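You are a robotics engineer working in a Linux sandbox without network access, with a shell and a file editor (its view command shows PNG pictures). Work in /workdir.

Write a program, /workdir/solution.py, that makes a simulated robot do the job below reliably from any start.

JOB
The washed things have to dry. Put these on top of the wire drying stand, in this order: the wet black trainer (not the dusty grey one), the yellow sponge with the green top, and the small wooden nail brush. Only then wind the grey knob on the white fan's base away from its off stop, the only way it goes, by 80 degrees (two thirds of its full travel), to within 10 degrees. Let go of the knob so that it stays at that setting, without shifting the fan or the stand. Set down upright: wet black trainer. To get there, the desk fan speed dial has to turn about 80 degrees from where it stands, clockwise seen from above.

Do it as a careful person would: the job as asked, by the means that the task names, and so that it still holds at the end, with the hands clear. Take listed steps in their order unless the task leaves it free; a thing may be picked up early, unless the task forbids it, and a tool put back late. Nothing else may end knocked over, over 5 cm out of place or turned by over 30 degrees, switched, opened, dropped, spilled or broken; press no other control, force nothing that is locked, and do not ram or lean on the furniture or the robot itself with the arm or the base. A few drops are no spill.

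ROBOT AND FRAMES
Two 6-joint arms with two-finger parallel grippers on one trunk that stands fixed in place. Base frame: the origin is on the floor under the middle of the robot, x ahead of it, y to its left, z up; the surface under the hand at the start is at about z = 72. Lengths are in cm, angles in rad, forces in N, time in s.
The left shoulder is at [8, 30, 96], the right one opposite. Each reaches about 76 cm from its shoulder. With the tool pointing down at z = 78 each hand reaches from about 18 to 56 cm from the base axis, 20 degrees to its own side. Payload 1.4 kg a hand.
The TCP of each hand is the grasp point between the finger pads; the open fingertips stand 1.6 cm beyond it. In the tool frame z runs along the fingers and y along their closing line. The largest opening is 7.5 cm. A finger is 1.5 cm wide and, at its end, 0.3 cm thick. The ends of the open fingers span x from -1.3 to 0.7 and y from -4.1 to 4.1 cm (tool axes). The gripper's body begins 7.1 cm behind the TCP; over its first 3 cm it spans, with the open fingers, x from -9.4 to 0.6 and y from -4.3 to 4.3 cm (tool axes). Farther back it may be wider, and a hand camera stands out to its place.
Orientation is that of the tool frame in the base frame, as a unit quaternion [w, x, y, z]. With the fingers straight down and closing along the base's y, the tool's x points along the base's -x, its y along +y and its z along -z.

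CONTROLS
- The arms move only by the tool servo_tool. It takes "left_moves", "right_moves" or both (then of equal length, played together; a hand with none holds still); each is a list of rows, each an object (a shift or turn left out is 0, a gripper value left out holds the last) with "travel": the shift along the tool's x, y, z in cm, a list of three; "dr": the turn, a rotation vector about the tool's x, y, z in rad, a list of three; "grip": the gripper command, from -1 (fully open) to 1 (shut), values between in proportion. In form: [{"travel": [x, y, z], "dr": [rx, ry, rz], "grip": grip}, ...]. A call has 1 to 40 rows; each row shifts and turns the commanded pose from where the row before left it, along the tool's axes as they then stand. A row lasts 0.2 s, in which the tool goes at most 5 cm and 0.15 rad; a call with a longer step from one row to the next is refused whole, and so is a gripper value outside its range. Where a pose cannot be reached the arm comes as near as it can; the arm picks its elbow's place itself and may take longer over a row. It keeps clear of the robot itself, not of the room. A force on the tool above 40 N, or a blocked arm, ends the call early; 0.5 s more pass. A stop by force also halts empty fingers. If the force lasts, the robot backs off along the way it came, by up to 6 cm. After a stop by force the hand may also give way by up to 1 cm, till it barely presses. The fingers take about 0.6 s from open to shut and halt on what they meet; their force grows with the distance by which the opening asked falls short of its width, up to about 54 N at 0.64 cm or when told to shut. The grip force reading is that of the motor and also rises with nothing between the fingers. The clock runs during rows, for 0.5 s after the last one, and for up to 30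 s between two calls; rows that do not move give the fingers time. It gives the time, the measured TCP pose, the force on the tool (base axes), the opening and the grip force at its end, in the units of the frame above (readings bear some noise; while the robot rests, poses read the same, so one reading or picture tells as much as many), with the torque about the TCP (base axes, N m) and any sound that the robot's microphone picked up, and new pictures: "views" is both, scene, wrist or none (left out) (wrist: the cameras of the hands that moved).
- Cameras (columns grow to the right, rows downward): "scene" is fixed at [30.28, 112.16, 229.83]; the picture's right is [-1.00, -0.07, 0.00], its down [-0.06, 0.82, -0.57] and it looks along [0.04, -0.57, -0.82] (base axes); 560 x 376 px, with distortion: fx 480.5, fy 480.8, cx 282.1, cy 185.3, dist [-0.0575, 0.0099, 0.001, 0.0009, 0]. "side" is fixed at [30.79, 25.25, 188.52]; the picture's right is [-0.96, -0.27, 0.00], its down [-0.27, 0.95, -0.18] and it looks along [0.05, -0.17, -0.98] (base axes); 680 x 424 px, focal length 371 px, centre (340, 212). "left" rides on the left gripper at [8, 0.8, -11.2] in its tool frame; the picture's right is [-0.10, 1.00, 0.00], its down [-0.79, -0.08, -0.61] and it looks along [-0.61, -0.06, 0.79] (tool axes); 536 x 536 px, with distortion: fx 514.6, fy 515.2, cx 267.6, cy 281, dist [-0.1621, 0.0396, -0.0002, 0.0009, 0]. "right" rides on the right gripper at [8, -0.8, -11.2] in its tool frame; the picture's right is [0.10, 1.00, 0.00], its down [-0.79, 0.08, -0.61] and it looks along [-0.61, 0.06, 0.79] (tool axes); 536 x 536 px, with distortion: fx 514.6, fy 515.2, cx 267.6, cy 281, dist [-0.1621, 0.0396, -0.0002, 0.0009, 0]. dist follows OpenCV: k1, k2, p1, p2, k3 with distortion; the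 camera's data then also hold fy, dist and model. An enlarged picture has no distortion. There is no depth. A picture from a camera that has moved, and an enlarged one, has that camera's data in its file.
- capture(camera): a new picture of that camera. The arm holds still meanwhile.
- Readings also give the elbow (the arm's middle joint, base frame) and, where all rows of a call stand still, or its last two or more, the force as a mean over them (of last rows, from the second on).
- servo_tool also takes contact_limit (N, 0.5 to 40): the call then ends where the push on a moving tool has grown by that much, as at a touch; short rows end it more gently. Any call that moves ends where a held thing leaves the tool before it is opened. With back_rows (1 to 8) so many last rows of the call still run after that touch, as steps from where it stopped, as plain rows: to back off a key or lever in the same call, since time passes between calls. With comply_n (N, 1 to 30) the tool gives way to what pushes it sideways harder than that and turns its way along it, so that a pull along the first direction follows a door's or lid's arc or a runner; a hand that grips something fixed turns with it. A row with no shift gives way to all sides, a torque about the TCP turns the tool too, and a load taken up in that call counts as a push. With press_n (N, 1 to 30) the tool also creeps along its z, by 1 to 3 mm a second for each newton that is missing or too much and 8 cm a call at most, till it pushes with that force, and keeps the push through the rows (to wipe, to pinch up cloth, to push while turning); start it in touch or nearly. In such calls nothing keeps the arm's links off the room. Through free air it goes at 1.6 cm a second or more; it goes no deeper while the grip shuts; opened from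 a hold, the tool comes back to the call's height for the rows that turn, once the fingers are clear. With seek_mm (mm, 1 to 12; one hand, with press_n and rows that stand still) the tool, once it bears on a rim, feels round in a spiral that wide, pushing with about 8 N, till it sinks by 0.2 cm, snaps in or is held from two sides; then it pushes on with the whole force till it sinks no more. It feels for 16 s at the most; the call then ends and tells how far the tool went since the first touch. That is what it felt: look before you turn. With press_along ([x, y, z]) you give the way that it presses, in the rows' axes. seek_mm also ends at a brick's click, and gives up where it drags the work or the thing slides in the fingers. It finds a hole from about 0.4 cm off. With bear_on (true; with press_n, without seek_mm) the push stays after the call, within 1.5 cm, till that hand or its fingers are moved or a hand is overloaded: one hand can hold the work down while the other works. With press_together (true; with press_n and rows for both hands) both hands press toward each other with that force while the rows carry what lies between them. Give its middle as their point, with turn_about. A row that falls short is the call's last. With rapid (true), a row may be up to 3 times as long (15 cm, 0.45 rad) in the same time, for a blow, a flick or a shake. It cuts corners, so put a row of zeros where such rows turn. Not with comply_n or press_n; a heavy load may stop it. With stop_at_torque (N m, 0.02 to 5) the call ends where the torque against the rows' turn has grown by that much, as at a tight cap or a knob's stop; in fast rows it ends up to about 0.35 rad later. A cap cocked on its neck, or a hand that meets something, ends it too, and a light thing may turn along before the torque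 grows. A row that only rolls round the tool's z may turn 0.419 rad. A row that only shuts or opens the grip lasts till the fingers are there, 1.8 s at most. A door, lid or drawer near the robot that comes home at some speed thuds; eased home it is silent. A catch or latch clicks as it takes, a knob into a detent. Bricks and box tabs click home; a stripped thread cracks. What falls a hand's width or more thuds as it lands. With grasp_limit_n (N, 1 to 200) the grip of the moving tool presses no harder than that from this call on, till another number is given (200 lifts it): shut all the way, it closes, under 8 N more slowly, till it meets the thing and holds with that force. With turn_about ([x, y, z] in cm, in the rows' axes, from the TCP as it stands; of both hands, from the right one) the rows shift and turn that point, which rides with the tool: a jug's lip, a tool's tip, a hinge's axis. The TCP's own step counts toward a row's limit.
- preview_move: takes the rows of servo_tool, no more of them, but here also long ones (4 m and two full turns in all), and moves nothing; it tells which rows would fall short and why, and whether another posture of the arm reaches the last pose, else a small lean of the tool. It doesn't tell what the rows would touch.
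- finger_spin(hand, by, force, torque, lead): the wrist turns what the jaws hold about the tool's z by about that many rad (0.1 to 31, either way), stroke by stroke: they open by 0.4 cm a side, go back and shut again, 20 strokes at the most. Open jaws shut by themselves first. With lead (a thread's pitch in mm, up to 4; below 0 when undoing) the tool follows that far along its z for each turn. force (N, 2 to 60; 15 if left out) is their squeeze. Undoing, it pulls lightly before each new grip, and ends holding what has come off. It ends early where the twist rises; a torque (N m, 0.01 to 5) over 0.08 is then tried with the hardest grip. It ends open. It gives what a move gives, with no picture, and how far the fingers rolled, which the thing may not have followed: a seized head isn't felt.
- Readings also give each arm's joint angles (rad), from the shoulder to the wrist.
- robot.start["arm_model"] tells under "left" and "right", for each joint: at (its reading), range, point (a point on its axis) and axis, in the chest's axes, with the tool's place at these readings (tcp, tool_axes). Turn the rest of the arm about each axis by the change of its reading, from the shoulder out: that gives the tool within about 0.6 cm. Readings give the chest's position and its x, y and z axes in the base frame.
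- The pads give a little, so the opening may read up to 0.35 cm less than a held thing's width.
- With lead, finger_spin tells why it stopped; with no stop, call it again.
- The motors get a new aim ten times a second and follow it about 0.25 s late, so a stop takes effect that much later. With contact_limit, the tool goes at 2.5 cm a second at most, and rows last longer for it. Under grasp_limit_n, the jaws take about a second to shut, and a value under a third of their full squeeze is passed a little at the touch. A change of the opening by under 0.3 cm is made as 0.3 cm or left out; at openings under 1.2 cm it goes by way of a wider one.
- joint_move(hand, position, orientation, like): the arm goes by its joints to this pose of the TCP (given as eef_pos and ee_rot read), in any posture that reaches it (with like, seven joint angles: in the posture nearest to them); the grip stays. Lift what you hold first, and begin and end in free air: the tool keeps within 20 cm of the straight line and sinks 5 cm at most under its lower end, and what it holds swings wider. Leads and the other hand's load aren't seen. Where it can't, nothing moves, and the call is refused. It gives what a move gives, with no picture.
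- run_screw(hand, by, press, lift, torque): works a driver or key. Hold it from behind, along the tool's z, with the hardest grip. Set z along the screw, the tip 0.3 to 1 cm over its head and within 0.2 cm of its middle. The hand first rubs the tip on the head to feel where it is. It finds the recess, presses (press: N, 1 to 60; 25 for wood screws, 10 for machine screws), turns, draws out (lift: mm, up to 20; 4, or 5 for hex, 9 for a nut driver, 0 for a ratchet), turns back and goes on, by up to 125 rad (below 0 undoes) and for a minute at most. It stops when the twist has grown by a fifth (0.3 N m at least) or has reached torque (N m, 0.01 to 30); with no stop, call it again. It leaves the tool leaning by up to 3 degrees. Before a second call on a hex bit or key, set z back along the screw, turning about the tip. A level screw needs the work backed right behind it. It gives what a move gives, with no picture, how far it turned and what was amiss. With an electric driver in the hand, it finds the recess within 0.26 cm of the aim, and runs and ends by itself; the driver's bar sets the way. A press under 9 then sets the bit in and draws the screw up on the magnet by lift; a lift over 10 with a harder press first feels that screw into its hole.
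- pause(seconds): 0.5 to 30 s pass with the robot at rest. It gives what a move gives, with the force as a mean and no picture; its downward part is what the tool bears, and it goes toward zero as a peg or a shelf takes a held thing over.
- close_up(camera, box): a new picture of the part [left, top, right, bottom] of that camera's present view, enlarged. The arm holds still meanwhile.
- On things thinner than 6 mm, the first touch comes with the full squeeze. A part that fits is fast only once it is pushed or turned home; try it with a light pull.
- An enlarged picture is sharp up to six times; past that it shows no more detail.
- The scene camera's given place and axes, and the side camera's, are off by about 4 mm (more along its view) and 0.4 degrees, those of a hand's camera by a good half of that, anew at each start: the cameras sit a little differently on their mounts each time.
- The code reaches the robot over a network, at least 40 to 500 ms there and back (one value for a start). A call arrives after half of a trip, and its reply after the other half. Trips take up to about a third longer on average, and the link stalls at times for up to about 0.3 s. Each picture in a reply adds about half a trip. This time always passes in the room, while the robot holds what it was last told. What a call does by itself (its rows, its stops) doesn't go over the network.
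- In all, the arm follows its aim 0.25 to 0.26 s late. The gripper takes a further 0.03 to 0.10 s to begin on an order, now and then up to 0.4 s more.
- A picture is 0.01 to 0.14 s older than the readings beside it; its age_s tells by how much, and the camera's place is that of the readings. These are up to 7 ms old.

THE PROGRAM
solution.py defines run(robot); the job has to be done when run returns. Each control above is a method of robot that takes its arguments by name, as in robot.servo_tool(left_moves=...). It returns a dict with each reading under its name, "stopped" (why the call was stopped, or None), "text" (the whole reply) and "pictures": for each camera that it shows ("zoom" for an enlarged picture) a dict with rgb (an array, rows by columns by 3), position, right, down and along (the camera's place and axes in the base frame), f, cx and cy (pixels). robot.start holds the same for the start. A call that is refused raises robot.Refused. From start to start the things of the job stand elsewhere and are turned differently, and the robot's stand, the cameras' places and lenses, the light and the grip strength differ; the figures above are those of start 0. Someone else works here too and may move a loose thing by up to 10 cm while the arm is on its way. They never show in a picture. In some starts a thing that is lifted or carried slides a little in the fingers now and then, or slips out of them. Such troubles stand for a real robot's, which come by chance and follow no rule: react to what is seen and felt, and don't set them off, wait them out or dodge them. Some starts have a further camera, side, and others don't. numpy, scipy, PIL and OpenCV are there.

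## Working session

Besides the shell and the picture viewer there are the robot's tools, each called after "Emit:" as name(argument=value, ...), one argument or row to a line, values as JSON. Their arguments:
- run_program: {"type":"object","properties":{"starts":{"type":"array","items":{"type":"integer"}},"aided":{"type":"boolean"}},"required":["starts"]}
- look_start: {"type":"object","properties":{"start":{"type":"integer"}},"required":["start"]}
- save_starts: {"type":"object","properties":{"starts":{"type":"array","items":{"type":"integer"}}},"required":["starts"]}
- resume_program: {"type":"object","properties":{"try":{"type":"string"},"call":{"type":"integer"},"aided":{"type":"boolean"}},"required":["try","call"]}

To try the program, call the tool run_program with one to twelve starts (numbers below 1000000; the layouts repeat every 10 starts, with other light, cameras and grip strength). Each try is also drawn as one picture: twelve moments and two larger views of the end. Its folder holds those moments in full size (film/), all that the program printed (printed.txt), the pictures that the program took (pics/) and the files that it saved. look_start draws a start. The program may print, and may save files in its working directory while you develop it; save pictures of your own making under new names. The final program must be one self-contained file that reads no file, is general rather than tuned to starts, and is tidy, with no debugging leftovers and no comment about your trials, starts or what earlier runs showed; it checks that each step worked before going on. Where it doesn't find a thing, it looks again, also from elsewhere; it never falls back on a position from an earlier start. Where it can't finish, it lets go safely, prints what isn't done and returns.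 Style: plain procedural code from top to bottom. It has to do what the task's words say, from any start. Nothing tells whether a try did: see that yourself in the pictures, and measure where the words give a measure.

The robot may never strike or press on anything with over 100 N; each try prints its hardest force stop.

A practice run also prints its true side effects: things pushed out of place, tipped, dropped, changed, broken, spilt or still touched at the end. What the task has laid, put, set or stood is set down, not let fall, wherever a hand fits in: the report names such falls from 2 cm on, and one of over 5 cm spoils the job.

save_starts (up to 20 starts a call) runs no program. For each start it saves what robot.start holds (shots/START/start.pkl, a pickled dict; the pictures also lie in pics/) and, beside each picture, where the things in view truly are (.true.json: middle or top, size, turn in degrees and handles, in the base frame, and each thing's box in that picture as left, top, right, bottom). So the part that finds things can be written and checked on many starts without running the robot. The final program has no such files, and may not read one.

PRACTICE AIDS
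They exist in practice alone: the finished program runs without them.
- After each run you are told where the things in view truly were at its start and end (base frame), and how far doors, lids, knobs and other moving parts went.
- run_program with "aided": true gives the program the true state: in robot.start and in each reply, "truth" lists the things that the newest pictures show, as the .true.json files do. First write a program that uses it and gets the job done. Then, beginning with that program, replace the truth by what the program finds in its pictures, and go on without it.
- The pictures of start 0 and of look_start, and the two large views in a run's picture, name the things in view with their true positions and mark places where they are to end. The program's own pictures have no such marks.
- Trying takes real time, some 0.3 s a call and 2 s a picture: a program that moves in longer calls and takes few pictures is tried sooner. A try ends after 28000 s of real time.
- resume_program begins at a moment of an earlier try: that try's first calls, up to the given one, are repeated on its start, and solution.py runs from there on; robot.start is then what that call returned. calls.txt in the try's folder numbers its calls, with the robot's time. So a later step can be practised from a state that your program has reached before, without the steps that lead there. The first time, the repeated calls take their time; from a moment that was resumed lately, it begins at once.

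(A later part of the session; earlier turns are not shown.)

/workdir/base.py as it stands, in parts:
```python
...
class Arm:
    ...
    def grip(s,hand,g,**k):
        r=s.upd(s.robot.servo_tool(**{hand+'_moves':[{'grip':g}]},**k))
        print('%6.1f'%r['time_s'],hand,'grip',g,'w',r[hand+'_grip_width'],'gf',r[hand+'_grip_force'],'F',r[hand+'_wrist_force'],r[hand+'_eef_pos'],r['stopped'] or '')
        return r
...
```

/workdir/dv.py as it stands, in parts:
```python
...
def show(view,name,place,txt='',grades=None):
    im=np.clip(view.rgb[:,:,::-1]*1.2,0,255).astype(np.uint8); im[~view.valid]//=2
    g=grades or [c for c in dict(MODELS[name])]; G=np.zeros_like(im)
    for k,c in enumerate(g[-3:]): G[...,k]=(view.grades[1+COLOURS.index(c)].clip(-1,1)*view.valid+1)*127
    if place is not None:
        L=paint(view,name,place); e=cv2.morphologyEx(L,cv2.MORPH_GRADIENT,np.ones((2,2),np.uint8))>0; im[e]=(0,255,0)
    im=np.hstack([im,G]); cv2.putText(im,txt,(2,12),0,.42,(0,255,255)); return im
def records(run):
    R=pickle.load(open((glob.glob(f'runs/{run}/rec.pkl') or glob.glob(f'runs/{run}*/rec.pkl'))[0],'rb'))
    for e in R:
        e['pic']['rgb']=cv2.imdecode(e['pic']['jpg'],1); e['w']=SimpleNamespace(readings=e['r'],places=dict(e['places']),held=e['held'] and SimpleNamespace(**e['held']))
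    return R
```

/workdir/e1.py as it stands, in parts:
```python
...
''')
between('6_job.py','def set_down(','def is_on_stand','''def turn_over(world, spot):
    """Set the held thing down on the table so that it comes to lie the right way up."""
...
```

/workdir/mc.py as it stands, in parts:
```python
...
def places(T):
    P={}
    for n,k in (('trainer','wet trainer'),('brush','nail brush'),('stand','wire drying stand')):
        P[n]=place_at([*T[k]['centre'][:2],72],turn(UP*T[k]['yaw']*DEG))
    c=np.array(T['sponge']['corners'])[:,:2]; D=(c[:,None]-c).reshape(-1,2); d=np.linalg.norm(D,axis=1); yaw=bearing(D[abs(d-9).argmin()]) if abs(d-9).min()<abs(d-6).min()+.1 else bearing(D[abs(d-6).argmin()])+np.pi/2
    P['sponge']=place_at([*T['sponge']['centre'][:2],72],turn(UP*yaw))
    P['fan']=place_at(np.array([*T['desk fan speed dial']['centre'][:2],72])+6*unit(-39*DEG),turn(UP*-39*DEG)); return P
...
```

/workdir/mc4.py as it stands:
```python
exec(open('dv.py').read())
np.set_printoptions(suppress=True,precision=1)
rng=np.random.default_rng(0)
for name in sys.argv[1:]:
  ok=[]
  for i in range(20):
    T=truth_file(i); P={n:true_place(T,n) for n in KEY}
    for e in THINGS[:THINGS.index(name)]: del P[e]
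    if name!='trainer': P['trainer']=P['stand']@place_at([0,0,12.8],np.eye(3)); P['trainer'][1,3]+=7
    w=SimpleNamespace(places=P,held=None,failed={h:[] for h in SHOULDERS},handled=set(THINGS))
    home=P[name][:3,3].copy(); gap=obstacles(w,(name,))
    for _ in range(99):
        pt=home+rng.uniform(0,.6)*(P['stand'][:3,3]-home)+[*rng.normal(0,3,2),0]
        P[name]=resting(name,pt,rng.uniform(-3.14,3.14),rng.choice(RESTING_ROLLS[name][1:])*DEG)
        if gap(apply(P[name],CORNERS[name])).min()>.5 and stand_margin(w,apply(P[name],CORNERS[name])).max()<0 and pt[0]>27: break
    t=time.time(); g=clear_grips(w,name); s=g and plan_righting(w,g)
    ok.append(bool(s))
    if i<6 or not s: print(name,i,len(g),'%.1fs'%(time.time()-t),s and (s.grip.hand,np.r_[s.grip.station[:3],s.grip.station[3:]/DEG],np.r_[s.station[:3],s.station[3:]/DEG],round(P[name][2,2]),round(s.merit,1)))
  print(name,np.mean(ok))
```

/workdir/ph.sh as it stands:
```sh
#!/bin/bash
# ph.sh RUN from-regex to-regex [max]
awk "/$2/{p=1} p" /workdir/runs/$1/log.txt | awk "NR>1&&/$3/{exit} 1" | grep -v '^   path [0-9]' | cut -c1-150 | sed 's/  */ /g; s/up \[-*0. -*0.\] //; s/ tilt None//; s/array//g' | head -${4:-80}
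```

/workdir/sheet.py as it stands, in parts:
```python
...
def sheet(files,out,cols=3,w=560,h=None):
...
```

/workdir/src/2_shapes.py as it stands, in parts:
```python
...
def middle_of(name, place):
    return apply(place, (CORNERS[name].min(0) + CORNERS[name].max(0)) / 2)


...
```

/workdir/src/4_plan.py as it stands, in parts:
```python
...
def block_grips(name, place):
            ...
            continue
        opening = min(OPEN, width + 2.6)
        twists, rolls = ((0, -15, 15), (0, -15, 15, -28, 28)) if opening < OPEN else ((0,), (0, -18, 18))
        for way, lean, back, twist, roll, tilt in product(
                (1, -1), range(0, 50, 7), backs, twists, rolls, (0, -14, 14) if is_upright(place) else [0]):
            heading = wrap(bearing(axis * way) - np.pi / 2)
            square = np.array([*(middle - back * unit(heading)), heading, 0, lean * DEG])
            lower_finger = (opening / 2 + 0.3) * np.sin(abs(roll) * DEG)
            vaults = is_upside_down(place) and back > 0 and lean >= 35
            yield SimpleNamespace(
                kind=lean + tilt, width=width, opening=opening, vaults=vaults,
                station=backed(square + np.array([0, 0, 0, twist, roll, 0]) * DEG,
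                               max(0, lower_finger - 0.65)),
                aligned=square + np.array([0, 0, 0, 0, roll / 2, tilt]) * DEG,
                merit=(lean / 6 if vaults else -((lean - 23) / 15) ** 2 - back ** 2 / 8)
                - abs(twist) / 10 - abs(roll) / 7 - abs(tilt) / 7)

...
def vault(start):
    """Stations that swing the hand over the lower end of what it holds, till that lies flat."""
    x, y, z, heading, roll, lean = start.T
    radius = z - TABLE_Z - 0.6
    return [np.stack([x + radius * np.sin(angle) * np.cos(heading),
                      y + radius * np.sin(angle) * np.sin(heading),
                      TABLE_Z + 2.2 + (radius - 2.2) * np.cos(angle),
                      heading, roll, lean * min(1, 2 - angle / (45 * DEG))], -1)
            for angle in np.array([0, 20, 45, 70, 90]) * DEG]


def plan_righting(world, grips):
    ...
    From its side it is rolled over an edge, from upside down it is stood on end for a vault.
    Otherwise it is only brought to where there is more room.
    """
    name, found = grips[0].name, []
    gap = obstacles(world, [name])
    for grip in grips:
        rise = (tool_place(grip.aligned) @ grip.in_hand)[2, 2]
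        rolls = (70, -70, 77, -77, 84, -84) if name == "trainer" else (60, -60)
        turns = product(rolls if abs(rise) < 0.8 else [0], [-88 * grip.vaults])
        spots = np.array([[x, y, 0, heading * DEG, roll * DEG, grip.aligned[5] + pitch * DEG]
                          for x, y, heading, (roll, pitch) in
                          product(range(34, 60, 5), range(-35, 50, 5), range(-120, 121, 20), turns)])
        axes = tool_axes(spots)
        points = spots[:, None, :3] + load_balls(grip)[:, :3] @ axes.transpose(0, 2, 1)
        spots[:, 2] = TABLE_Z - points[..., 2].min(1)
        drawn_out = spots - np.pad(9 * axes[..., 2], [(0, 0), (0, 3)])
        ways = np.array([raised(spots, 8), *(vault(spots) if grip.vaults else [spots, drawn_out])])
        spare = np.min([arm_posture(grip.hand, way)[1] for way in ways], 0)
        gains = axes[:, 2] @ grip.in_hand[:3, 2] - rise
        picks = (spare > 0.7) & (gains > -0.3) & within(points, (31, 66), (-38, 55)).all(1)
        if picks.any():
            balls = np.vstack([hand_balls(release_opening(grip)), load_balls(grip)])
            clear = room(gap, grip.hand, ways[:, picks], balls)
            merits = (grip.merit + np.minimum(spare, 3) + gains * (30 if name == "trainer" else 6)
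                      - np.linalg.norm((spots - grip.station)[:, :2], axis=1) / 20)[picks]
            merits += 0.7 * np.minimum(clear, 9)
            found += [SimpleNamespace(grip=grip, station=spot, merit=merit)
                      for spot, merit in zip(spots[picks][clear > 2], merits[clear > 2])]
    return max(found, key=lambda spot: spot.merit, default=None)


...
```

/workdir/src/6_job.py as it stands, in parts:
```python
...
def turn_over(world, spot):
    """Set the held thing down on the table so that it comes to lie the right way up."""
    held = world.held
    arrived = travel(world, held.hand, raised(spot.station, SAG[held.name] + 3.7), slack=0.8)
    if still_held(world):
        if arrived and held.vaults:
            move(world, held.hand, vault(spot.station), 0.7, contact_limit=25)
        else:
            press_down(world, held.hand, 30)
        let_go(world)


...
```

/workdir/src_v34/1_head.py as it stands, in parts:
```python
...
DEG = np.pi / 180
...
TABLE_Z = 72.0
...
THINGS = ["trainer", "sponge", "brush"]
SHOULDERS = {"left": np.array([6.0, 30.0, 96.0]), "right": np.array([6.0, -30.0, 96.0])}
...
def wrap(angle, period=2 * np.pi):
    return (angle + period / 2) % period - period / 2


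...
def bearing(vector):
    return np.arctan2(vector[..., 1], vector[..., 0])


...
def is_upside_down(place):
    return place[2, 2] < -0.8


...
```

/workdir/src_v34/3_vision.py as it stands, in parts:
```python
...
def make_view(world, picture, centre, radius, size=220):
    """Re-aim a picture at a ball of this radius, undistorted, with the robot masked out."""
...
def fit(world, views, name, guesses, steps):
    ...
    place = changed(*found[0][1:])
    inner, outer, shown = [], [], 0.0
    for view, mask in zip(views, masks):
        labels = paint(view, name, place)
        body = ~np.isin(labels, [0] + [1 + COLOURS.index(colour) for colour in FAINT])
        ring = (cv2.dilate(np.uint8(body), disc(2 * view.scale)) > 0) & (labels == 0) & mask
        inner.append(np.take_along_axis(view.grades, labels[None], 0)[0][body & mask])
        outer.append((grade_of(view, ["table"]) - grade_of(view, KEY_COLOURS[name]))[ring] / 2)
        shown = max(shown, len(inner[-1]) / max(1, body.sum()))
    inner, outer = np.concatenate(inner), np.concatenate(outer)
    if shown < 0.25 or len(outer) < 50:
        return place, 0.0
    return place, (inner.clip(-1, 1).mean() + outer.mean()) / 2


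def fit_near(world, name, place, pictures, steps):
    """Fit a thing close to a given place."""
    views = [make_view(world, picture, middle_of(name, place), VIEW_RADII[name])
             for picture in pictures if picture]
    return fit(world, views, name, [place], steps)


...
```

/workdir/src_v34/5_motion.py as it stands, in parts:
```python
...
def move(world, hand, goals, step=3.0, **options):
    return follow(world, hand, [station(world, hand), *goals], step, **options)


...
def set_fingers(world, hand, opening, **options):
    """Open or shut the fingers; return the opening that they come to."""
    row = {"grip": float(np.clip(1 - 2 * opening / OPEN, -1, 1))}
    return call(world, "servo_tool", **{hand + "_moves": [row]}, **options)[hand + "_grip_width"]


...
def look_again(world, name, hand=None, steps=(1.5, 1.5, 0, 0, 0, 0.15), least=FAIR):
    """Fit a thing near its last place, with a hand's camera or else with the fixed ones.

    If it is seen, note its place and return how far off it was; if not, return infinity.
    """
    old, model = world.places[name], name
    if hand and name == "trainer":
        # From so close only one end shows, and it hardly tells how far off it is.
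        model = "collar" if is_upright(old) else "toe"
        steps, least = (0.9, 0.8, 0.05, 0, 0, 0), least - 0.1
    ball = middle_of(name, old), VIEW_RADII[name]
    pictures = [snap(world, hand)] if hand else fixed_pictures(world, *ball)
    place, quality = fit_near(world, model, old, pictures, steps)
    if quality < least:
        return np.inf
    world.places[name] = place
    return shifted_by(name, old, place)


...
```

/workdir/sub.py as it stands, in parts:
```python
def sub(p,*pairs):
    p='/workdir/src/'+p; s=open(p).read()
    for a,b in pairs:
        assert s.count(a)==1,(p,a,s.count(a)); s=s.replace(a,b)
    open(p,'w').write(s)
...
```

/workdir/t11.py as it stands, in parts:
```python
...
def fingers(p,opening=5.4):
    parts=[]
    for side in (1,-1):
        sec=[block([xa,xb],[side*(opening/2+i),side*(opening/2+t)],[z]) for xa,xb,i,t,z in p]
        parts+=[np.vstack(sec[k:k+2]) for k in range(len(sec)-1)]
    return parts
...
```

```bash
cd /workdir && ./ph.sh 051_start137 " 424.1 " zzz 120
```

```text
 424.1 r n1 38.8 -23.7 76.7 -99.1 0.9 -9.6 w 3.59 F [-1 2 9] 
 truth nail brush [39.3, -20.8, 73.7] 81.0 180 
 425.1 r n1 grip -0.36 38.3 -26.2 75.1 -99.8 1.0 -1.6 w 5.07 F [-1 1 2] 
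 426.9 r n6 37.6 -26.2 78.6 -99.8 -0.4 -1.4 w 5.07 F [ 1 -1 -2] 
 427.7 r n1 grip -0.36 37.6 -26.2 78.6 -99.8 -0.4 -1.4 w 5.07 F [ 0 0 -2] 
 429.9 r n8 38.2 -26.3 83.5 -100.2 0.8 -1.6 w 5.07 F [ 0 1 -2] 
 434.2 r n15 20.9 -33.1 99.9 -10.5 -0.5 15.6 w 5.07 F [ 0 1 -2] 
 search brush #33 q 0.54 (([ 39.2, -20.9, 75.3]), ([ 0., -0., -1.])) err [-0.1 -0.1 3.3 -0.4] tilt 180
 445.4 l n1 grip -1.00 21.3 33.1 100.0 9.4 0.5 14.5 w 7.45 F [ 1 -1 1] 
 450.1 l n16 28.6 -8.2 98.2 -59.0 -0.1 15.9 w 7.45 F [-4 8 -3] 
 search brush #34 q 0.84 (([ 40.2, -24.2, 75.3]), ([ 0., -0., -1.])) err [ 0.9 -3.4 3.3 0.5] tilt 180
 456.6 l n16 21.6 33.0 100.2 9.7 0.7 15.2 w 7.45 F [ 2 -1 2] 
 fit brush #36 q 0.57 up [ 0. -0.] moved 3.7 err [-0.1 0.1 3.3 -0. ] tilt 180
== plan brush RIGHTING ('right', '38.8 -23.3 73.9 81.0 0.0 49.0', '12.7', '->', '39.0 -25.0 79.4 -100.0 0.0 -39.0', '27.7')
 462.3 r n1 grip -1.00 21.0 -33.1 100.1 -10.4 -0.4 16.0 w 7.49 F [ 0 1 -1] 
 467.0 r n16 37.7 -29.0 82.7 81.1 -0.2 48.6 w 7.49 F [-4 3 1] 
 fit brush #37 q 0.00 up [ 0. -0.] moved 1.5 err [-0.2 0.1 1.8 0.7] tilt 180
 468.2 r n1 grip -1.00 37.7 -29.0 82.7 81.1 -0.2 48.6 w 7.49 F [-4 2 0] 
 470.0 r n6 37.5 -29.0 86.4 81.1 0.8 48.7 w 7.49 F [ 1 -1 -2] 
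 470.8 r n1 grip -1.00 37.5 -29.0 86.4 81.1 0.8 48.7 w 7.49 F [ 1 0 -2] 
 473.6 r n11 37.0 -34.8 91.7 81.0 -1.3 49.2 w 7.49 F [-4 4 -1] 
 477.9 r n16 20.9 -33.2 99.9 -9.3 0.1 14.5 w 7.49 F [-1 -2 -2] 
 search brush #39 q 0.55 (([ 39.2, -21. , 75.3]), ([ 0., -0., -1.])) err [-0.1 -0.2 3.3 -0. ] tilt 180
 490.9 r n1 grip -1.00 21.0 -33.2 99.9 -9.5 0.1 14.6 w 7.49 F [ 0 -1 -1] 
 492.9 r n5 27.0 -24.2 101.3 14.9 -0.2 0.3 w 7.49 F [-4 -2 -3] 
 search brush #40 q 0.85 (([ 40.1, -21. , 75.3]), ([ 0., -0., -1.])) err [ 0.8 -0.2 3.3 -1.7] tilt 180
 497.3 r n5 21.1 -33.1 100.2 -9.9 -0.4 14.6 w 7.49 F [2 2 2] 
 fit brush #42 q 0.58 up [ 0. -0.] moved 1.1 err [-0.1 0.1 3.3 -0.1] tilt 180
== plan brush RIGHTING ('right', '38.8 -23.3 73.9 80.9 0.0 42.0', '11.5', '->', '39.0 -25.0 79.4 -100.0 0.0 -46.0', '26.5')
 502.3 r n1 grip -1.00 21.1 -33.1 100.2 -9.9 -0.4 14.6 w 7.49 F [1 0 2] 
 506.6 r n15 37.9 -27.9 82.4 81.1 -0.7 41.7 w 7.49 F [-6 3 1] 
 fit brush #43 q 0.00 up [ 0. -0.] moved 1.9 err [-0.1 -1. 1.8 3.3] tilt 180
 507.8 r n1 grip -1.00 38.0 -27.9 82.4 81.1 -0.5 41.7 w 7.49 F [-3 2 1] 
 509.6 r n6 37.7 -27.9 86.3 81.1 0.6 41.8 w 7.49 F [ 0 1 -2] 
 510.4 r n1 grip -1.00 37.7 -27.9 86.3 81.1 0.6 41.8 w 7.49 F [ 0 1 -2] 
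 513.0 r n10 37.3 -32.4 91.2 81.1 -0.9 42.1 w 7.49 F [-1 1 -3] 
 517.0 r n15 21.0 -33.1 99.8 -9.3 -0.0 15.1 w 7.49 F [ 1 2 -3] 
 517.8 r n1 grip -1.00 21.0 -33.1 99.8 -9.3 -0.0 15.1 w 7.49 F [ 0 1 -2] 
 519.8 r n5 27.0 -24.4 101.4 14.7 -0.2 0.4 w 7.49 F [-5 -2 -3] 
 search brush #44 q 0.83 (([ 39.9, -21. , 75.3]), ([ 0., -0., -1.])) err [ 0.6 -0.2 3.3 0.7] tilt 180
 524.4 r n6 21.2 -33.0 100.2 -9.9 -0.4 14.9 w 7.49 F [2 1 4] 
== plan brush RIGHTING ('right', '39.5 -23.5 73.9 66.7 0.0 49.0', '11.2', '->', '39.0 -25.0 79.4 -100.0 0.0 -39.0', '26.2')
 528.6 r n1 grip -1.00 21.2 -33.0 100.2 -10.0 -0.5 14.9 w 7.49 F [2 0 1] 
 532.5 r n13 37.0 -28.9 82.4 66.7 -0.2 49.3 w 7.49 F [-4 4 2] 
 fit brush #45 q 0.38 up [ 0. -0.] moved 1.5 err [ 0.4 -0.4 1.8 0.8] tilt 180
 534.7 r n6 39.2 -24.8 80.1 67.3 -0.4 49.8 w 7.49 F [-1 -2 3] 
 535.7 r n2 39.5 -23.7 79.2 66.8 -0.0 48.8 w 7.49 F [ 0 -2 2] 
 fit brush #46 q 0.00 up [ 0. -0.] moved 0.5 err [ 0.3 -0.2 1.8 3.8] tilt 180
 536.9 r n1 grip -1.00 39.5 -23.7 79.2 66.8 -0.0 48.8 w 7.49 F [0 0 1] 
 538.7 r n6 38.9 -23.6 82.7 66.8 1.3 48.4 w 7.49 F [ 0 -1 -2] 
 539.5 r n1 grip -1.00 38.9 -23.6 82.7 66.8 1.3 48.4 w 7.49 F [ 0 0 -2] 
 542.5 r n12 37.0 -29.2 87.4 66.7 0.4 48.0 w 7.49 F [ 0 1 -2] 
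 546.6 r n13 21.1 -33.0 100.0 -9.4 0.7 15.7 w 7.49 F [ 0 0 -3] 
 search brush #48 q 0.51 (([ 39.2, -21.1, 75.3]), ([ 0., -0., -1.])) err [-0.1 -0.3 3.3 -0.6] tilt 180
 558.8 r n1 grip -1.00 21.1 -33.0 100.0 -9.4 0.7 15.9 w 7.49 F [ 0 1 -1] 
 561.6 r n7 27.3 -24.5 99.8 13.6 -0.3 0.3 w 7.49 F [-5 -3 -4] 
 search brush #49 q 0.84 (([ 40.1, -21. , 75.3]), ([ 0., -0., -1.])) err [ 0.8 -0.2 3.3 -1.4] tilt 180
 565.9 r n6 21.3 -33.1 100.2 -9.8 -0.4 14.7 w 7.49 F [3 1 3] 
 fit brush #51 q 0.58 up [ 0. -0.] moved 1.1 err [-0.1 0.1 3.3 0. ] tilt 180
== plan brush RIGHTING ('right', '38.8 -23.3 73.9 81.0 0.0 49.0', '10.7', '->', '39.0 -25.0 79.4 -100.0 0.0 -39.0', '25.7')
 571.8 r n1 grip -1.00 21.3 -33.1 100.2 -9.8 -0.3 14.9 w 7.49 F [1 0 2] 
 576.3 r n16 37.6 -29.1 82.4 81.3 -0.2 48.6 w 7.49 F [-4 3 2] 
 fit brush #52 q 0.00 up [ 0. -0.] moved 1.9 err [-0.3 -1.5 2.3 1.9] tilt 180
 577.5 r n1 grip -1.00 37.7 -29.1 82.3 81.3 -0.2 48.6 w 7.49 F [-3 2 1] 
 579.3 r n6 37.4 -29.1 86.2 81.2 1.0 48.8 w 7.49 F [-1 1 -4] 
 580.1 r n1 grip -1.00 37.4 -29.1 86.2 81.2 1.0 48.8 w 7.49 F [ 0 1 -2] 
 582.9 r n11 37.0 -34.9 91.4 81.2 -1.3 49.2 w 7.49 F [1 1 0] 
 587.1 r n16 21.0 -33.1 99.7 -9.5 -0.2 14.5 w 7.49 F [-1 0 -2] 
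 search brush #54 q 0.52 (([ 39.1, -21. , 75.3]), ([ 0., -0., -1.])) err [-0.2 -0.2 3.3 -0.5] tilt 180
 599.7 r n1 grip -1.00 21.1 -33.1 99.7 -9.5 -0.2 14.7 w 7.49 F [-1 -2 -2] 
 601.8 r n5 26.8 -24.4 101.3 14.9 -0.2 0.4 w 7.49 F [-3 -1 -4] 
 search brush #55 q 0.84 (([ 40.1, -21. , 75.3]), ([ 0., -0., -1.])) err [ 0.8 -0.2 3.3 -2.8] tilt 180
 605.9 r n5 21.2 -33.0 100.2 -9.8 -0.4 14.7 w 7.49 F [1 1 2] 
 fit brush #57 q 0.56 up [ 0. -0.] moved 1.3 err [-0.1 0.1 3.3 1.5] tilt 180
== plan brush RIGHTING ('right', '38.8 -23.2 74.1 82.5 -15.0 49.0', '10.5', '->', '39.0 -25.0 79.4 -100.0 0.0 -39.0', '25.5')
 611.6 r n1 grip -1.00 21.2 -33.0 100.2 -9.8 -0.4 14.6 w 7.49 F [2 1 1] 
 616.0 r n16 35.8 -28.8 82.3 82.4 -15.4 48.7 w 7.49 F [-1 2 0] 
 fit brush #58 q 0.35 up [ 0. -0.] moved 1.4 err [ 0.2 -0.2 2. 1.8] tilt 180
 617.1 r n1 grip -1.00 35.8 -28.8 82.3 82.4 -15.4 48.7 w 7.49 F [-2 1 1] 
 618.9 r n6 34.4 -28.6 86.0 82.3 -14.2 48.8 w 7.49 F [ 0 1 -4] 
 619.8 r n1 grip -1.00 34.4 -28.6 86.0 82.3 -14.2 48.8 w 7.49 F [ 0 1 -2] 
 621.9 r n11 33.7 -31.7 89.5 82.3 -16.1 48.7 w 7.49 F [-2 2 -1] 
 626.4 r n16 21.0 -33.0 99.8 -9.4 0.3 15.1 w 7.49 F [-1 1 -2] 
 627.2 r n1 grip -1.00 21.0 -33.0 99.8 -9.4 0.3 15.2 w 7.49 F [-1 1 -2] 
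 629.3 r n5 27.1 -24.3 101.4 14.7 0.2 0.3 w 7.49 F [-6 -2 -3] 
 search brush #59 q 0.86 (([ 39.9, -20.9, 75.3]), ([ 0., -0., -1.])) err [ 0.6 -0.1 3.3 -1.8] tilt 180
 633.5 r n6 21.2 -33.0 100.3 -9.8 -0.6 14.8 w 7.49 F [1 1 2] 
== plan brush RIGHTING ('right', '39.5 -23.5 74.1 79.2 15.0 49.0', '10.5', '->', '39.0 -25.0 79.4 -100.0 0.0 -39.0', '25.5')
 638.1 r n1 grip -1.00 21.2 -33.0 100.2 -9.8 -0.6 14.8 w 7.49 F [2 1 2] 
 642.6 r n16 40.5 -29.9 82.2 78.8 14.8 48.6 w 7.49 F [-5 2 1] 
 fit brush #60 q 0.00 up [ 0. -0.] moved 2.4 err [-0.7 -0.5 1.9 5. ] tilt 180
 643.9 r n1 grip -1.00 40.5 -29.9 82.2 78.8 14.8 48.6 w 7.49 F [-4 2 0] 
 645.7 r n6 41.4 -30.1 85.7 79.4 15.8 48.9 w 7.49 F [ 0 -1 -2] 
 646.5 r n1 grip -1.00 41.4 -30.1 85.7 79.4 15.8 48.9 w 7.49 F [ 1 -2 -2] 
 649.1 r n11 41.7 -34.5 90.6 78.8 13.6 49.1 w 7.49 F [-4 3 -1] 
 653.7 r n16 21.0 -33.2 99.6 -9.7 -0.1 14.7 w 7.49 F [ 0 -1 -2] 
 search brush #62 q 0.53 (([ 39.1, -20.9, 75.3]), ([ 0., -0., -1.])) err [-0.2 -0.1 3.3 -0.3] tilt 180
 664.3 r n1 grip -1.00 21.0 -33.2 99.6 -9.7 -0.1 14.7 w 7.49 F [ 0 -1 -2] 
 666.3 r n5 27.6 -24.2 101.3 14.3 0.1 0.4 w 7.49 F [-5 -1 -5] 
 search brush #63 q 0.85 (([ 40. , -20.9, 75.3]), ([ 0., -0., -1.])) err [ 0.7 -0.1 3.3 -1. ] tilt 180
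 670.2 r n5 21.3 -33.1 100.2 -9.6 -0.6 14.5 w 7.49 F [2 1 3] 
 fit brush #65 q 0.58 up [ 0. -0.] moved 0.9 err [-0.1 0.1 3.3 -0. ] tilt 180
== plan brush RIGHTING ('right', '38.8 -23.3 73.9 81.0 0.0 35.0', '10.3', '->', '39.0 -25.0 79.4 -100.0 0.0 -53.0', '25.3')
 675.7 r n1 grip -1.00 21.2 -33.1 100.2 -9.6 -0.6 14.5 w 7.49 F [2 0 2] 
 680.0 r n16 38.2 -26.8 82.7 80.7 -0.6 34.9 w 7.49 F [-4 1 1] 
 fit brush #66 q 0.35 up [ 0. -0.] moved 2.0 err [-0. -0.6 1.4 2.9] tilt 180
 681.0 r n1 grip -1.00 38.2 -26.8 82.7 80.7 -0.6 34.9 w 7.49 F [-3 0 1] 
 682.8 r n6 37.9 -26.9 86.5 80.7 0.5 34.8 w 7.49 F [-1 0 -3] 
 683.6 r n1 grip -1.00 37.9 -26.9 86.5 80.7 0.5 34.8 w 7.49 F [ 0 0 -2] 
 686.0 r n9 37.5 -30.5 91.2 80.7 -0.8 34.7 w 7.49 F [-3 2 -2] 
 690.1 r n15 21.2 -32.9 100.0 -9.0 0.8 15.6 w 7.49 F [ 0 0 -1] 
 search brush #68 q 0.54 (([ 39.2, -20.9, 75.3]), ([ 0., -0., -1.])) err [-0.1 -0.1 3.3 -0.5] tilt 180
 699.4 r n1 grip -1.00 21.2 -32.9 100.0 -9.0 0.8 15.7 w 7.49 F [ 1 0 -2] 
 701.5 r n5 26.8 -24.4 101.3 14.8 0.2 0.0 w 7.49 F [-6 0 -4] 
 search brush #69 q 0.85 (([ 40. , -20.9, 75.3]), ([ 0., -0., -1.])) err [ 0.7 -0.1 3.3 -0.6] tilt 180
 705.3 r n6 21.2 -32.9 100.2 -10.1 -0.3 14.8 w 7.49 F [2 1 3] 
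 fit brush #71 q 0.58 up [ 0. -0.] moved 0.9 err [-0.1 0.1 3.3 0.1] tilt 180
== plan brush RIGHTING ('right', '38.8 -23.3 73.9 66.1 0.0 42.0', '10.0', '->', '39.0 -25.0 79.4 -100.0 0.0 -46.0', '25.0')
 710.4 r n1 grip -1.00 21.2 -32.9 100.2 -10.1 -0.3 14.8 w 7.49 F [1 0 2] 
 714.6 r n14 36.9 -27.6 82.3 66.1 -0.4 41.6 w 7.49 F [-4 2 0] 
```

```bash
cd /workdir && cat ov.py && python3 ov.py 051_start137:30:brush 051_start137:37:brush 051_start137:45:brush 051_start137:46:brush
```

```text
# ov.py run:idx:name ... -> wrist pictures with the true model outline
exec(open('dv.py').read())
ims=[]; C={}
for a in sys.argv[1:]:
    run,i,n=(a.split(':')+[''])[:3]; R=C.setdefault(run,None) or records(run); C[run]=R; e=R[int(i)]; p=e['pic']; im=np.clip(p['rgb'][:,:,::-1]*1.3,0,255).astype(np.uint8)
    if n and n in e['places']:
        for _,part in MODELS[n]: cv2.polylines(im,[cv2.convexHull(project(p,apply(e['places'][n],part)).astype(np.int32))],True,(0,255,0),1)
    im=cv2.resize(im,(400,400*im.shape[0]//im.shape[1])); cv2.putText(im,a,(3,14),0,.5,(0,255,255)); ims.append(im)
sheet(ims,'v/a.png',min(4,len(ims)),400,400)
```

View /workdir/v/a.png

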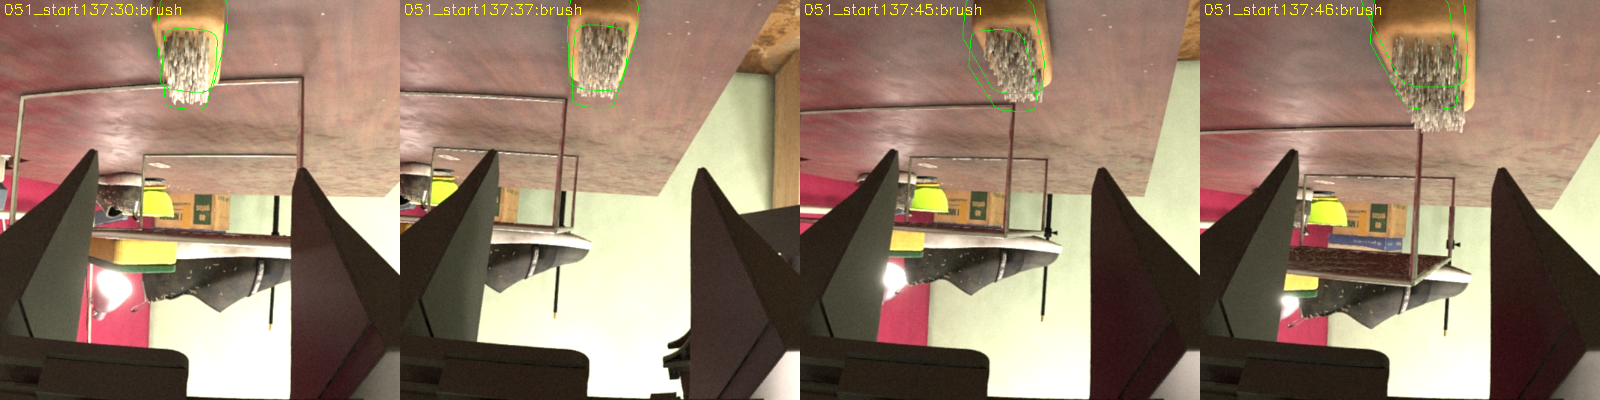

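```bash
cd /workdir && export OMP_NUM_THREADS=1 OPENBLAS_NUM_THREADS=1 && cat dv.py && cat t31.py
```

```text
# offline vision harness
import sys,time,json,pickle,glob
exec(''.join(open('src/'+f).read() for f in('1_head.py','2_shapes.py','3_vision.py','4_plan.py')))
from sheet import sheet
def station(world,hand):
    w,x,y,z=world.readings[hand+'_ee_rot']
    return station_of(place_at(world.readings[hand+'_eef_pos'],Rotation.from_quat([x,y,z,w]).as_matrix()))
KEY={'trainer':'wet trainer','brush':'nail brush','stand':'wire drying stand','sponge':'sponge','fan':'desk fan speed dial'}
def truth_file(i):
    T={}
    for c in ('scene','side'):
        for t in json.load(open(f'shots/{i}/pics/000_{c}.true.json'))['things']:
            if 'centre' in t: T[t['name']]=t
    return T
def true_place(T,n):
    if n=='foot': n='fan'
    if n=='knob': F=true_place(T,'fan'); return F@place_at(KNOB,turn(-UP*T[KEY['fan']]['now']*DEG))
    t=T[KEY[n]]
    if n=='sponge': c=np.array(t['corners'])[:,:2]; D=(c[:,None]-c).reshape(-1,2); d=np.linalg.norm(D,axis=1); yaw=bearing(D[abs(d-9).argmin()]) if abs(d-9).min()<abs(d-6).min()+.1 else bearing(D[abs(d-6).argmin()])+np.pi/2; z=t['top_z']-3.2
    elif n=='fan': yaw=(T['desk fan']['yaw']+90)*DEG; z=72
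    else: yaw=t['yaw']*DEG; z=t['foot_top_z'][0]
    return place_at(np.array([*t['centre'][:2],z])+6*unit(yaw)*(n=='fan'),turn(UP*yaw))
def err(n,P,Q):
    if P is None: return np.array([99,99,99,99.])
    return np.r_[(P-Q)[:3,3],wrap(bearing(P[:3,0])-bearing(Q[:3,0]),2*np.pi if n in('trainer','fan','foot','knob') else np.pi)/DEG]
def show(view,name,place,txt='',grades=None):
    im=np.clip(view.rgb[:,:,::-1]*1.2,0,255).astype(np.uint8); im[~view.valid]//=2
    g=grades or [c for c in dict(MODELS[name])]; G=np.zeros_like(im)
    for k,c in enumerate(g[-3:]): G[...,k]=(view.grades[1+COLOURS.index(c)].clip(-1,1)*view.valid+1)*127
    if place is not None:
        L=paint(view,name,place); e=cv2.morphologyEx(L,cv2.MORPH_GRADIENT,np.ones((2,2),np.uint8))>0; im[e]=(0,255,0)
    im=np.hstack([im,G]); cv2.putText(im,txt,(2,12),0,.42,(0,255,255)); return im
def records(run):
    R=pickle.load(open((glob.glob(f'runs/{run}/rec.pkl') or glob.glob(f'runs/{run}*/rec.pkl'))[0],'rb'))
    for e in R:
        e['pic']['rgb']=cv2.imdecode(e['pic']['jpg'],1); e['w']=SimpleNamespace(readings=e['r'],places=dict(e['places']),held=e['held'] and SimpleNamespace(**e['held']))
    return R
exec(open('dv.py').read())
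np.set_printoptions(suppress=True,precision=1)
ims=[]; C={}
for a in sys.argv[1:]:
    run,i=a.split(':'); R=C.get(run) or records(run); C[run]=R; e=R[int(i)]; p=e['pic']; w=e['w']; w.handled=set(THINGS); w.places.pop('brush',0)
    t=e['T']['nail brush']; c=np.array(t['centre']); foot=np.array([*c[:2],72 if c[2]<80 else 84.8]); v=make_view(w,p,c,14)
    P,q=fit_any_way(w,[p],'brush',foot); roll=np.arccos(P[2,2].clip(-1,1))/DEG
    ims.append(show(v,'brush',P,'%s %s %d>%d %.2f'%(a[4:],e['camera'][:2],t['tilt'],roll,q),['table','bristle','wood']))
sheet(ims,'v/a.png',4,440,220)
```

```bash
cd /workdir && export OMP_NUM_THREADS=1 OPENBLAS_NUM_THREADS=1 && cat > e2.py <<'EOF'
from sub import *
sub('3_vision.py',('''        shown = max(shown, len(inner[-1]) / max(1, body.sum()))
''','''        shown = max(shown, len(inner[-1]) / max(1, body.sum()))
'''))
EOF
cat > t34.py <<'EOF'
exec(open('dv.py').read())
np.set_printoptions(suppress=True,precision=1)
ims=[]; C={}
for a in sys.argv[1:]:
    run,i=a.split(':'); R=C.get(run) or records(run); C[run]=R; e=R[int(i)]; p=e['pic']; w=e['w']; w.handled=set(THINGS)
    t=e['T']['nail brush']; old=w.places['brush']
    P,q=fit_near(w,'brush',old,[p],(1,1,.6,0,0,.1)); v=make_view(w,p,middle_of('brush',old),14)
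    print(a,q,middle_of('brush',P)-t['centre'],middle_of('brush',old)-t['centre'])
    ims.append(show(v,'brush',P,'%s %.2f'%(a[4:],q),['table','bristle','wood']))
sheet(ims,'v/a.png',4,440,220)
EOF
python3 t34.py 051_start137:{30,31,37,43,45,46,52,66}
```

```text
051_start137:30 0.43582094 [ 0.9  1.4 -0.7] [ 0.4  0.2 -0.1]
051_start137:31 0.5931424 [ 0.6  1.7 -0.4] [ 0.9  1.4 -0.7]
051_start137:37 0.0 [-0.2  0.1 -1.6] [-0.1  0.1 -0.1]
051_start137:43 0.0 [-0.1 -1.  -1.5] [-0.1  0.1 -0.1]
051_start137:45 0.38256946 [ 0.4 -0.4 -1.6] [ 0.6 -0.2 -0.1]
051_start137:46 0.0 [ 0.1 -0.5 -1.1] [ 0.4 -0.4 -1.6]
051_start137:52 0.0 [-0.3 -1.5 -1. ] [-0.1  0.1 -0.1]
051_start137:66 0.34570307 [-0.  -0.6 -1.9] [-0.1  0.1 -0.1]
```

View /workdir/v/a.png

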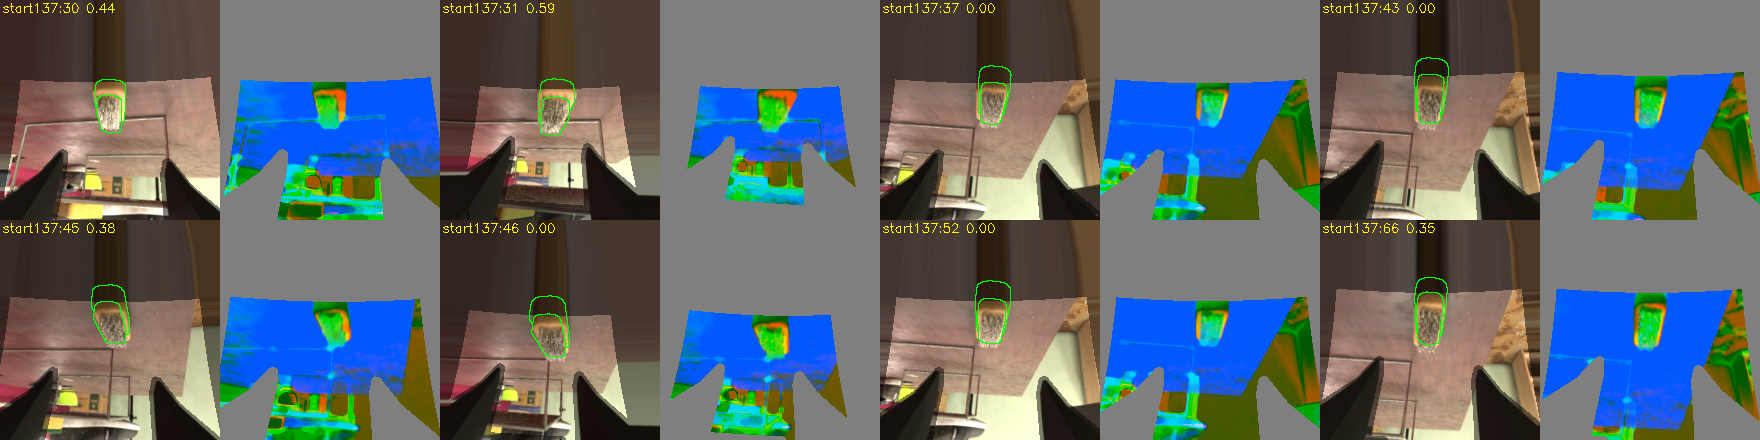

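```bash
cd /workdir && export OMP_NUM_THREADS=1 OPENBLAS_NUM_THREADS=1 && sed -i 's/(1,1,.6,0,0,.1)/(.2,.8,0,0,0,.05)/' t34.py && python3 t34.py 051_start137:{30,37,43,45,52,58,60,66}; ./ph.sh 052_start139 "== plan" zzz 75
```

```text
051_start137:30 0.4180447 [ 0.5  0.3 -0.1] [ 0.4  0.2 -0.1]
051_start137:37 0.22083217 [-0.2 -0.5 -0.1] [-0.1  0.1 -0.1]
051_start137:43 0.18781015 [ 0.  -0.1 -0.1] [-0.1  0.1 -0.1]
051_start137:45 0.27675146 [ 0.  -0.7 -0.1] [ 0.6 -0.2 -0.1]
051_start137:52 0.20769295 [-0.2 -0.1 -0.1] [-0.1  0.1 -0.1]
051_start137:58 0.21869025 [ 0.  -0.7 -0.1] [-0.1  0.1 -0.1]
051_start137:60 0.30790466 [-0.6 -0.2 -0.1] [ 0.6 -0.1 -0.1]
051_start137:66 0.29563457 [ 0.2  0.7 -0.1] [-0.1  0.1 -0.1]
== plan sponge RIGHTING ('right', '31.5 -13.3 73.9 156.4 0.0 0.0', '0.1', '->', '39.0 -30.0 73.9 100.0 0.0 0.0', '8.5')
 299.0 r n1 grip -1.00 21.4 -33.0 100.2 -9.8 -0.5 14.7 w 7.51 F [ 0 -1 1] 
 306.0 r n27 31.4 -13.3 82.6 155.8 -0.6 0.5 w 7.51 F [-2 -3 1] 
 fit sponge #20 q 0.81 moved 0.9 err [ 0.3 -0.3 4. 0.9]
 308.3 r n3 31.9 -13.2 80.5 157.2 -0.2 -0.2 w 7.51 F [0 0 3] 
 309.4 r n1 31.8 -13.3 79.7 156.9 -0.0 -0.1 w 7.51 F [-2 -1 3] 
 fit sponge #21 q 0.79 moved 0.1 err [ 0.4 -0.3 4. 1. ]
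 311.3 r n1 grip -1.00 31.8 -13.3 79.7 156.9 -0.0 -0.1 w 7.51 F [-1 0 1] 
 313.4 r n6 31.9 -13.4 78.3 156.6 0.3 -0.1 w 7.51 F [0 0 2] 
 fit sponge #22 q 0.80 moved 0.4 err [ 0.3 -0.3 3.7 0.8]
 fit open fingers #22 q 0.17 moved 0.3 
 centre off -0.24
 aside 0.27
 318.0 r n7 32.1 -13.2 78.3 156.3 -0.2 -0.2 w 7.51 F [1 1 0] 
 fit sponge #23 q 0.81 moved 0.5 err [ 0.3 -0.1 3.7 0.3]
 fit open fingers #23 q 0.18 moved 0.3 
 centre off -0.09
 aside 0.06
 322.5 r n5 32.0 -13.2 74.5 156.3 -0.0 -0.2 w 7.51 F [-1 -2 3] 
 target 32.0 -13.1 74.5 156.7 0.0 0.0
 fit sponge #24 q 0.91 moved 0.7 err [ 0.2 -0.1 3.4 1. ]
 truth sponge [31.5, -13.3, 73.6] 
 325.6 r n1 grip 1.00 32.0 -13.2 74.4 156.6 -0.1 -0.1 w 5.61 F [-2 -1 2] 
 truth sponge [31.1, -13.5, 78.2] 
 327.8 r n6 31.7 -13.5 79.0 156.7 1.1 0.5 w 5.61 F [ 2 1 -3] 
 truth sponge [38.8, -29.4, 78.4] 
 333.8 r n18 39.0 -29.9 79.2 100.1 -0.5 0.1 w 5.61 F [-4 0 0] 
 truth sponge [39.5, -29.3, 73.6] 
 338.7 r n20 PRESS 39.6 -29.8 74.1 100.0 -1.2 0.2 w 5.61 F [-1 0 6] 
 341.2 r n8 PRESS 39.6 -29.8 74.1 100.0 -1.2 0.2 w 5.61 F [-2 0 6] 
 truth sponge [39.4, -29.3, 73.6] 
 342.9 r n1 grip -1.00 39.6 -29.8 74.2 100.1 -1.2 0.1 w 7.51 F [0 0 1] 
 truth sponge [39.3, -29.4, 73.7] 
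 345.0 r n6 38.8 -29.9 76.9 99.8 0.1 0.2 w 7.51 F [ 0 0 -3] 
 truth sponge [39.1, -29.4, 73.6] 
 350.5 r n1 grip 1.00 39.0 -29.9 77.2 99.9 -0.0 0.3 w 0.0 F [ 1 0 -2] 
 352.0 r n1 grip -1.00 39.0 -29.9 77.2 99.9 -0.0 0.3 w 7.45 F [ 1 0 -1] 
 354.5 r n8 39.3 -29.8 82.4 100.0 -0.8 0.3 w 7.45 F [ 0 -1 -5] 
 359.9 r n18 21.1 -33.0 100.0 -9.5 0.6 15.8 w 7.45 F [3 0 0] 
 search sponge #26 q 0.75 (([ 39. , -29.5, 75.2]), ([ 0., 0., -1.])) err [-0.1 -0.1 3.2 2.4]
 fit sponge #28 q 0.79 moved 0.4 err [ 0.1 -0.1 3.2 -0.4]
== plan sponge RIGHTING ('right', '38.7 -26.9 74.5 -82.7 18.0 35.0', '6.3', '->', '39.0 -30.0 79.1 -100.0 0.0 -53.0', '21.2')
 372.0 r n1 grip -1.00 21.1 -33.0 100.0 -9.7 0.4 15.9 w 7.45 F [ 1 0 -1] 
 376.1 r n13 35.5 -23.9 82.8 -82.8 18.1 34.7 w 7.45 F [-3 -3 1] 
 fit sponge #29 q 0.92 moved 0.8 err [ 0.1 -0.1 3.9 1.6]
 378.6 r n4 37.1 -26.4 81.0 -81.1 18.9 35.7 w 7.45 F [0 1 3] 
 379.9 r n2 37.0 -27.3 80.0 -80.4 17.8 35.6 w 7.45 F [1 2 0] 
 fit sponge #30 q 0.88 moved 0.3 err [-0.1 -0. 3.9 0.5]
 381.7 r n1 grip -1.00 37.0 -27.3 80.0 -80.4 17.8 35.5 w 7.45 F [0 2 2] 
 384.2 r n8 37.1 -27.1 78.6 -82.1 17.8 34.7 w 7.45 F [-1 1 2] 
 fit sponge #31 q 0.87 moved 0.5 err [ 0. -0.2 3.6 1.5]
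 fit open fingers #31 q 0.17 up [ 19. -30.] moved 0.5 
 centre off -0.16
 aside 0.03
 truth sponge [39.4, -29.3, 74.0] 
 388.8 r n5 38.3 -26.8 75.0 -82.0 18.0 34.8 w 7.45 F [-3 0 2] 
 target 38.3 -26.9 75.0 -81.8 18.0 35.0
 fit sponge #32 q 0.74 moved 0.5 err [ 0.1 -0.2 3.4 -0.1]
 truth sponge [39.6, -29.3, 74.2] 
 392.6 r n1 grip 1.00 38.6 -26.7 75.1 -82.1 18.5 34.6 w 4.45 F [-2 0 2] 
 truth sponge [37.9, -29.7, 77.6] 
 394.6 r n6 36.4 -27.2 79.3 -81.7 16.7 34.9 w 3.37 F [ 4 0 -3] 
 395.7 r n1 grip 1.00 36.4 -27.2 79.3 -81.7 16.7 34.9 w 3.37 F [ 3 0 -2] 
 truth sponge [40.3, -28.8, 81.8] 
 401.9 r n22 38.9 -30.0 84.1 -99.5 0.3 -52.1 w 3.37 F [-2 3 1] 
 403.0 r n1 grip 1.00 38.9 -30.0 84.1 -99.5 0.3 -52.1 w 3.37 F [-2 2 1] 
 truth sponge [40.1, -31.7, 76.6] 
 413.4 r n40 37.8 -36.1 74.8 -100.2 -0.6 -17.0 w 0.2 F [ 0 -1 0] 
 truth sponge [40.2, -31.7, 75.8] 
 416.3 r n10 37.9 -36.3 74.0 -100.0 -0.5 -1.7 w 0.0 F [ 2 -2 0] 
 truth sponge [39.2, -32.6, 75.3] 
 417.8 r n1 grip -1.00 37.8 -36.3 73.8 -100.4 -0.6 -1.2 w 7.48 F [ 0 -1 -1] 
 truth sponge [39.3, -32.5, 75.3] 
 419.9 r n6 37.5 -36.2 78.0 -100.4 -0.9 -1.4 w 7.48 F [-1 0 -3] 
 truth sponge [38.6, -32.5, 75.2] 
```

```bash
cd /workdir && export OMP_NUM_THREADS=1 OPENBLAS_NUM_THREADS=1 && cat > e2.py <<'EOF'
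from sub import *
sub('4_plan.py',('back > 0 and lean >= 35','back > 0 and lean > 40 and not roll'),
('''    radius = z - TABLE_Z - 0.6
    return [np.stack([x + radius * np.sin(angle) * np.cos(heading),
                      y + radius * np.sin(angle) * np.sin(heading),
                      TABLE_Z + 2.2 + (radius - 2.2) * np.cos(angle),
                      heading, roll, lean * min(1, 2 - angle / (45 * DEG))], -1)
            for angle in np.array([0, 20, 45, 70, 90]) * DEG]
''','''    radius = z - TABLE_Z - 0.6
    return [np.stack([x + radius * np.sin(angle) * np.cos(heading),
                      y + radius * np.sin(angle) * np.sin(heading),
                      TABLE_Z + 2.2 + (radius - 2.2) * np.cos(angle),
                      heading, roll, lean * np.cos(0.75 * angle)], -1)
            for angle in np.array([0, 20, 45, 70, 90]) * DEG]
'''),
('[-88 * grip.vaults]','[-98 * grip.vaults]'),
('''                      - np.linalg.norm((spots - grip.station)[:, :2], axis=1) / 20)[picks]
''','''                      - abs(wrap(spots[:, 3] - bearing(spots[:, :3] - SHOULDERS[grip.hand]))))[picks]
'''))
sub('5_motion.py',('''least - 0.1
    ball''','''least - 0.1
    elif hand and name == "brush" and is_upside_down(old):
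        steps, least = (0.2, 0.8, 0, 0, 0, 0.05), least - 0.2  # The bristles hide most of the wood.
    ball'''))
sub('6_job.py',('''            move(world, held.hand, vault(spot.station), 0.7, contact_limit=25)
''','''            set_fingers(world, held.hand, 0, grasp_limit_n=4)  # It has to swivel in the fingers.
            move(world, held.hand, vault(spot.station), 0.7, contact_limit=25)
'''))
EOF
python3 e2.py && ./build.sh dev x_res.py && time python3 mc4.py brush sponge; grep -n "" runs/051_start137/calls.txt | sed -n '30,50p' | cut -c1-150
```

```text
1506 solution.py
brush 0 15 4.4s ('left', array([  31. ,    8.3,   73.9, -132.3,    0. ,   21. ]), array([49. , 45. , 73.9, 20. ,  0. , 21. ]), -1, np.float64(11.3))
brush 1 15 3.2s ('left', array([ 34.7,   9.9,  75.1, -26.3,   0. ,  21. ]), array([ 49. ,  45. ,  74.8,  20. , -60. ,  21. ]), 0, np.float64(18.6))
brush 2 16 3.5s ('right', array([38.5,  8.1, 75.1, -1.9,  0. , 21. ]), array([ 44. , -35. ,  74.8,   0. ,  60. ,  21. ]), 0, np.float64(17.8))
brush 3 16 4.2s ('left', array([35.6,  6.3, 75.1, 10.5,  0. , 28. ]), array([ 59. ,  45. ,  74.8, -20. ,  60. ,  28. ]), 0, np.float64(14.6))
brush 4 12 2.8s ('left', array([ 32.1,   6.6,  75.3, -11.6, -15. ,  21. ]), array([ 44.,  30.,  75.,   0., -60.,  21.]), 0, np.float64(8.6))
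brush 5 12 3.1s ('right', array([ 32.7,   5.1,  75.1, -30.5,   0. ,  28. ]), array([ 39. , -30. ,  74.8,  20. ,  60. ,  28. ]), 0, np.float64(7.5))
brush 8 0 0.2s []
brush 0.95
sponge 0 8 1.4s ('right', array([ 45.5, -31.3,  73.9,  -1.2,   0. ,  49. ]), array([  39. ,  -35. ,   79.2, -100. ,    0. ,  -49. ]), -1, np.float64(27.2))
sponge 1 16 3.4s ('right', array([ 38. , -19. ,  73.9,  75.9,   0. ,  49. ]), array([  39. ,  -35. ,   79.2, -100. ,    0. ,  -49. ]), -1, np.float64(27.2))
sponge 2 16 3.5s ('right', array([ 46.5, -18.2,  77.5,  28.3,   0. ,  28. ]), array([ 44. , -30. ,  76.1,  20. , -60. ,  28. ]), 0, np.float64(12.5))
sponge 3 15 3.8s ('right', array([ 37.1, -14.8,  77.5,  10.8,   0. ,  28. ]), array([ 39. , -30. ,  76.1,  20. ,  60. ,  28. ]), 0, np.float64(13.3))
sponge 4 12 2.6s ('left', array([ 36.4, -15.1,  77.5,  14.9,   0. ,  35. ]), array([ 49. ,  30. ,  76.1,   0. , -60. ,  35. ]), 0, np.float64(9.5))
sponge 5 11 2.3s ('right', array([ 41.9, -16.6,  74.5, -53.4,  18. ,   0. ]), array([ 39. , -25. ,  74.3,   0. ,   0. ,   0. ]), -1, np.float64(2.9))
sponge 1.0
30:30 86.4 s servo_tool
31:31 88.3 s servo_tool
32:32 89.2 s servo_tool
33:33 91.6 s servo_tool
34:34 95.7 s servo_tool
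35:35 95.8 s close_up
36:36 95.9 s close_up
37:37 103.2 s servo_tool
38:38 107.1 s servo_tool
39:39 107.2 s capture
40:40 108.7 s servo_tool
41:41 109.8 s servo_tool
42:42 109.8 s capture
43:43 111.0 s servo_tool
44:44 113.3 s servo_tool
45:45 113.3 s capture
46:46 118.1 s servo_tool
47:47 118.2 s capture
48:48 120.8 s servo_tool
49:49 122.3 s servo_tool
50:50 123.3 s servo_tool
real	1m57.461s
user	1m40.579s
sys	0m2.073s
```

```bash
cd /workdir && awk '$2>352 && $2<360' runs/051_start137/calls.txt; echo; awk '$2>352 && $2<362' runs/052_start139/calls.txt
```

```text
150 352.4 s servo_tool
151 353.2 s servo_tool
152 357.3 s servo_tool
153 357.4 s capture
154 357.5 s capture

130 354.5 s servo_tool
131 359.9 s servo_tool
132 360.2 s capture
133 360.8 s capture
```

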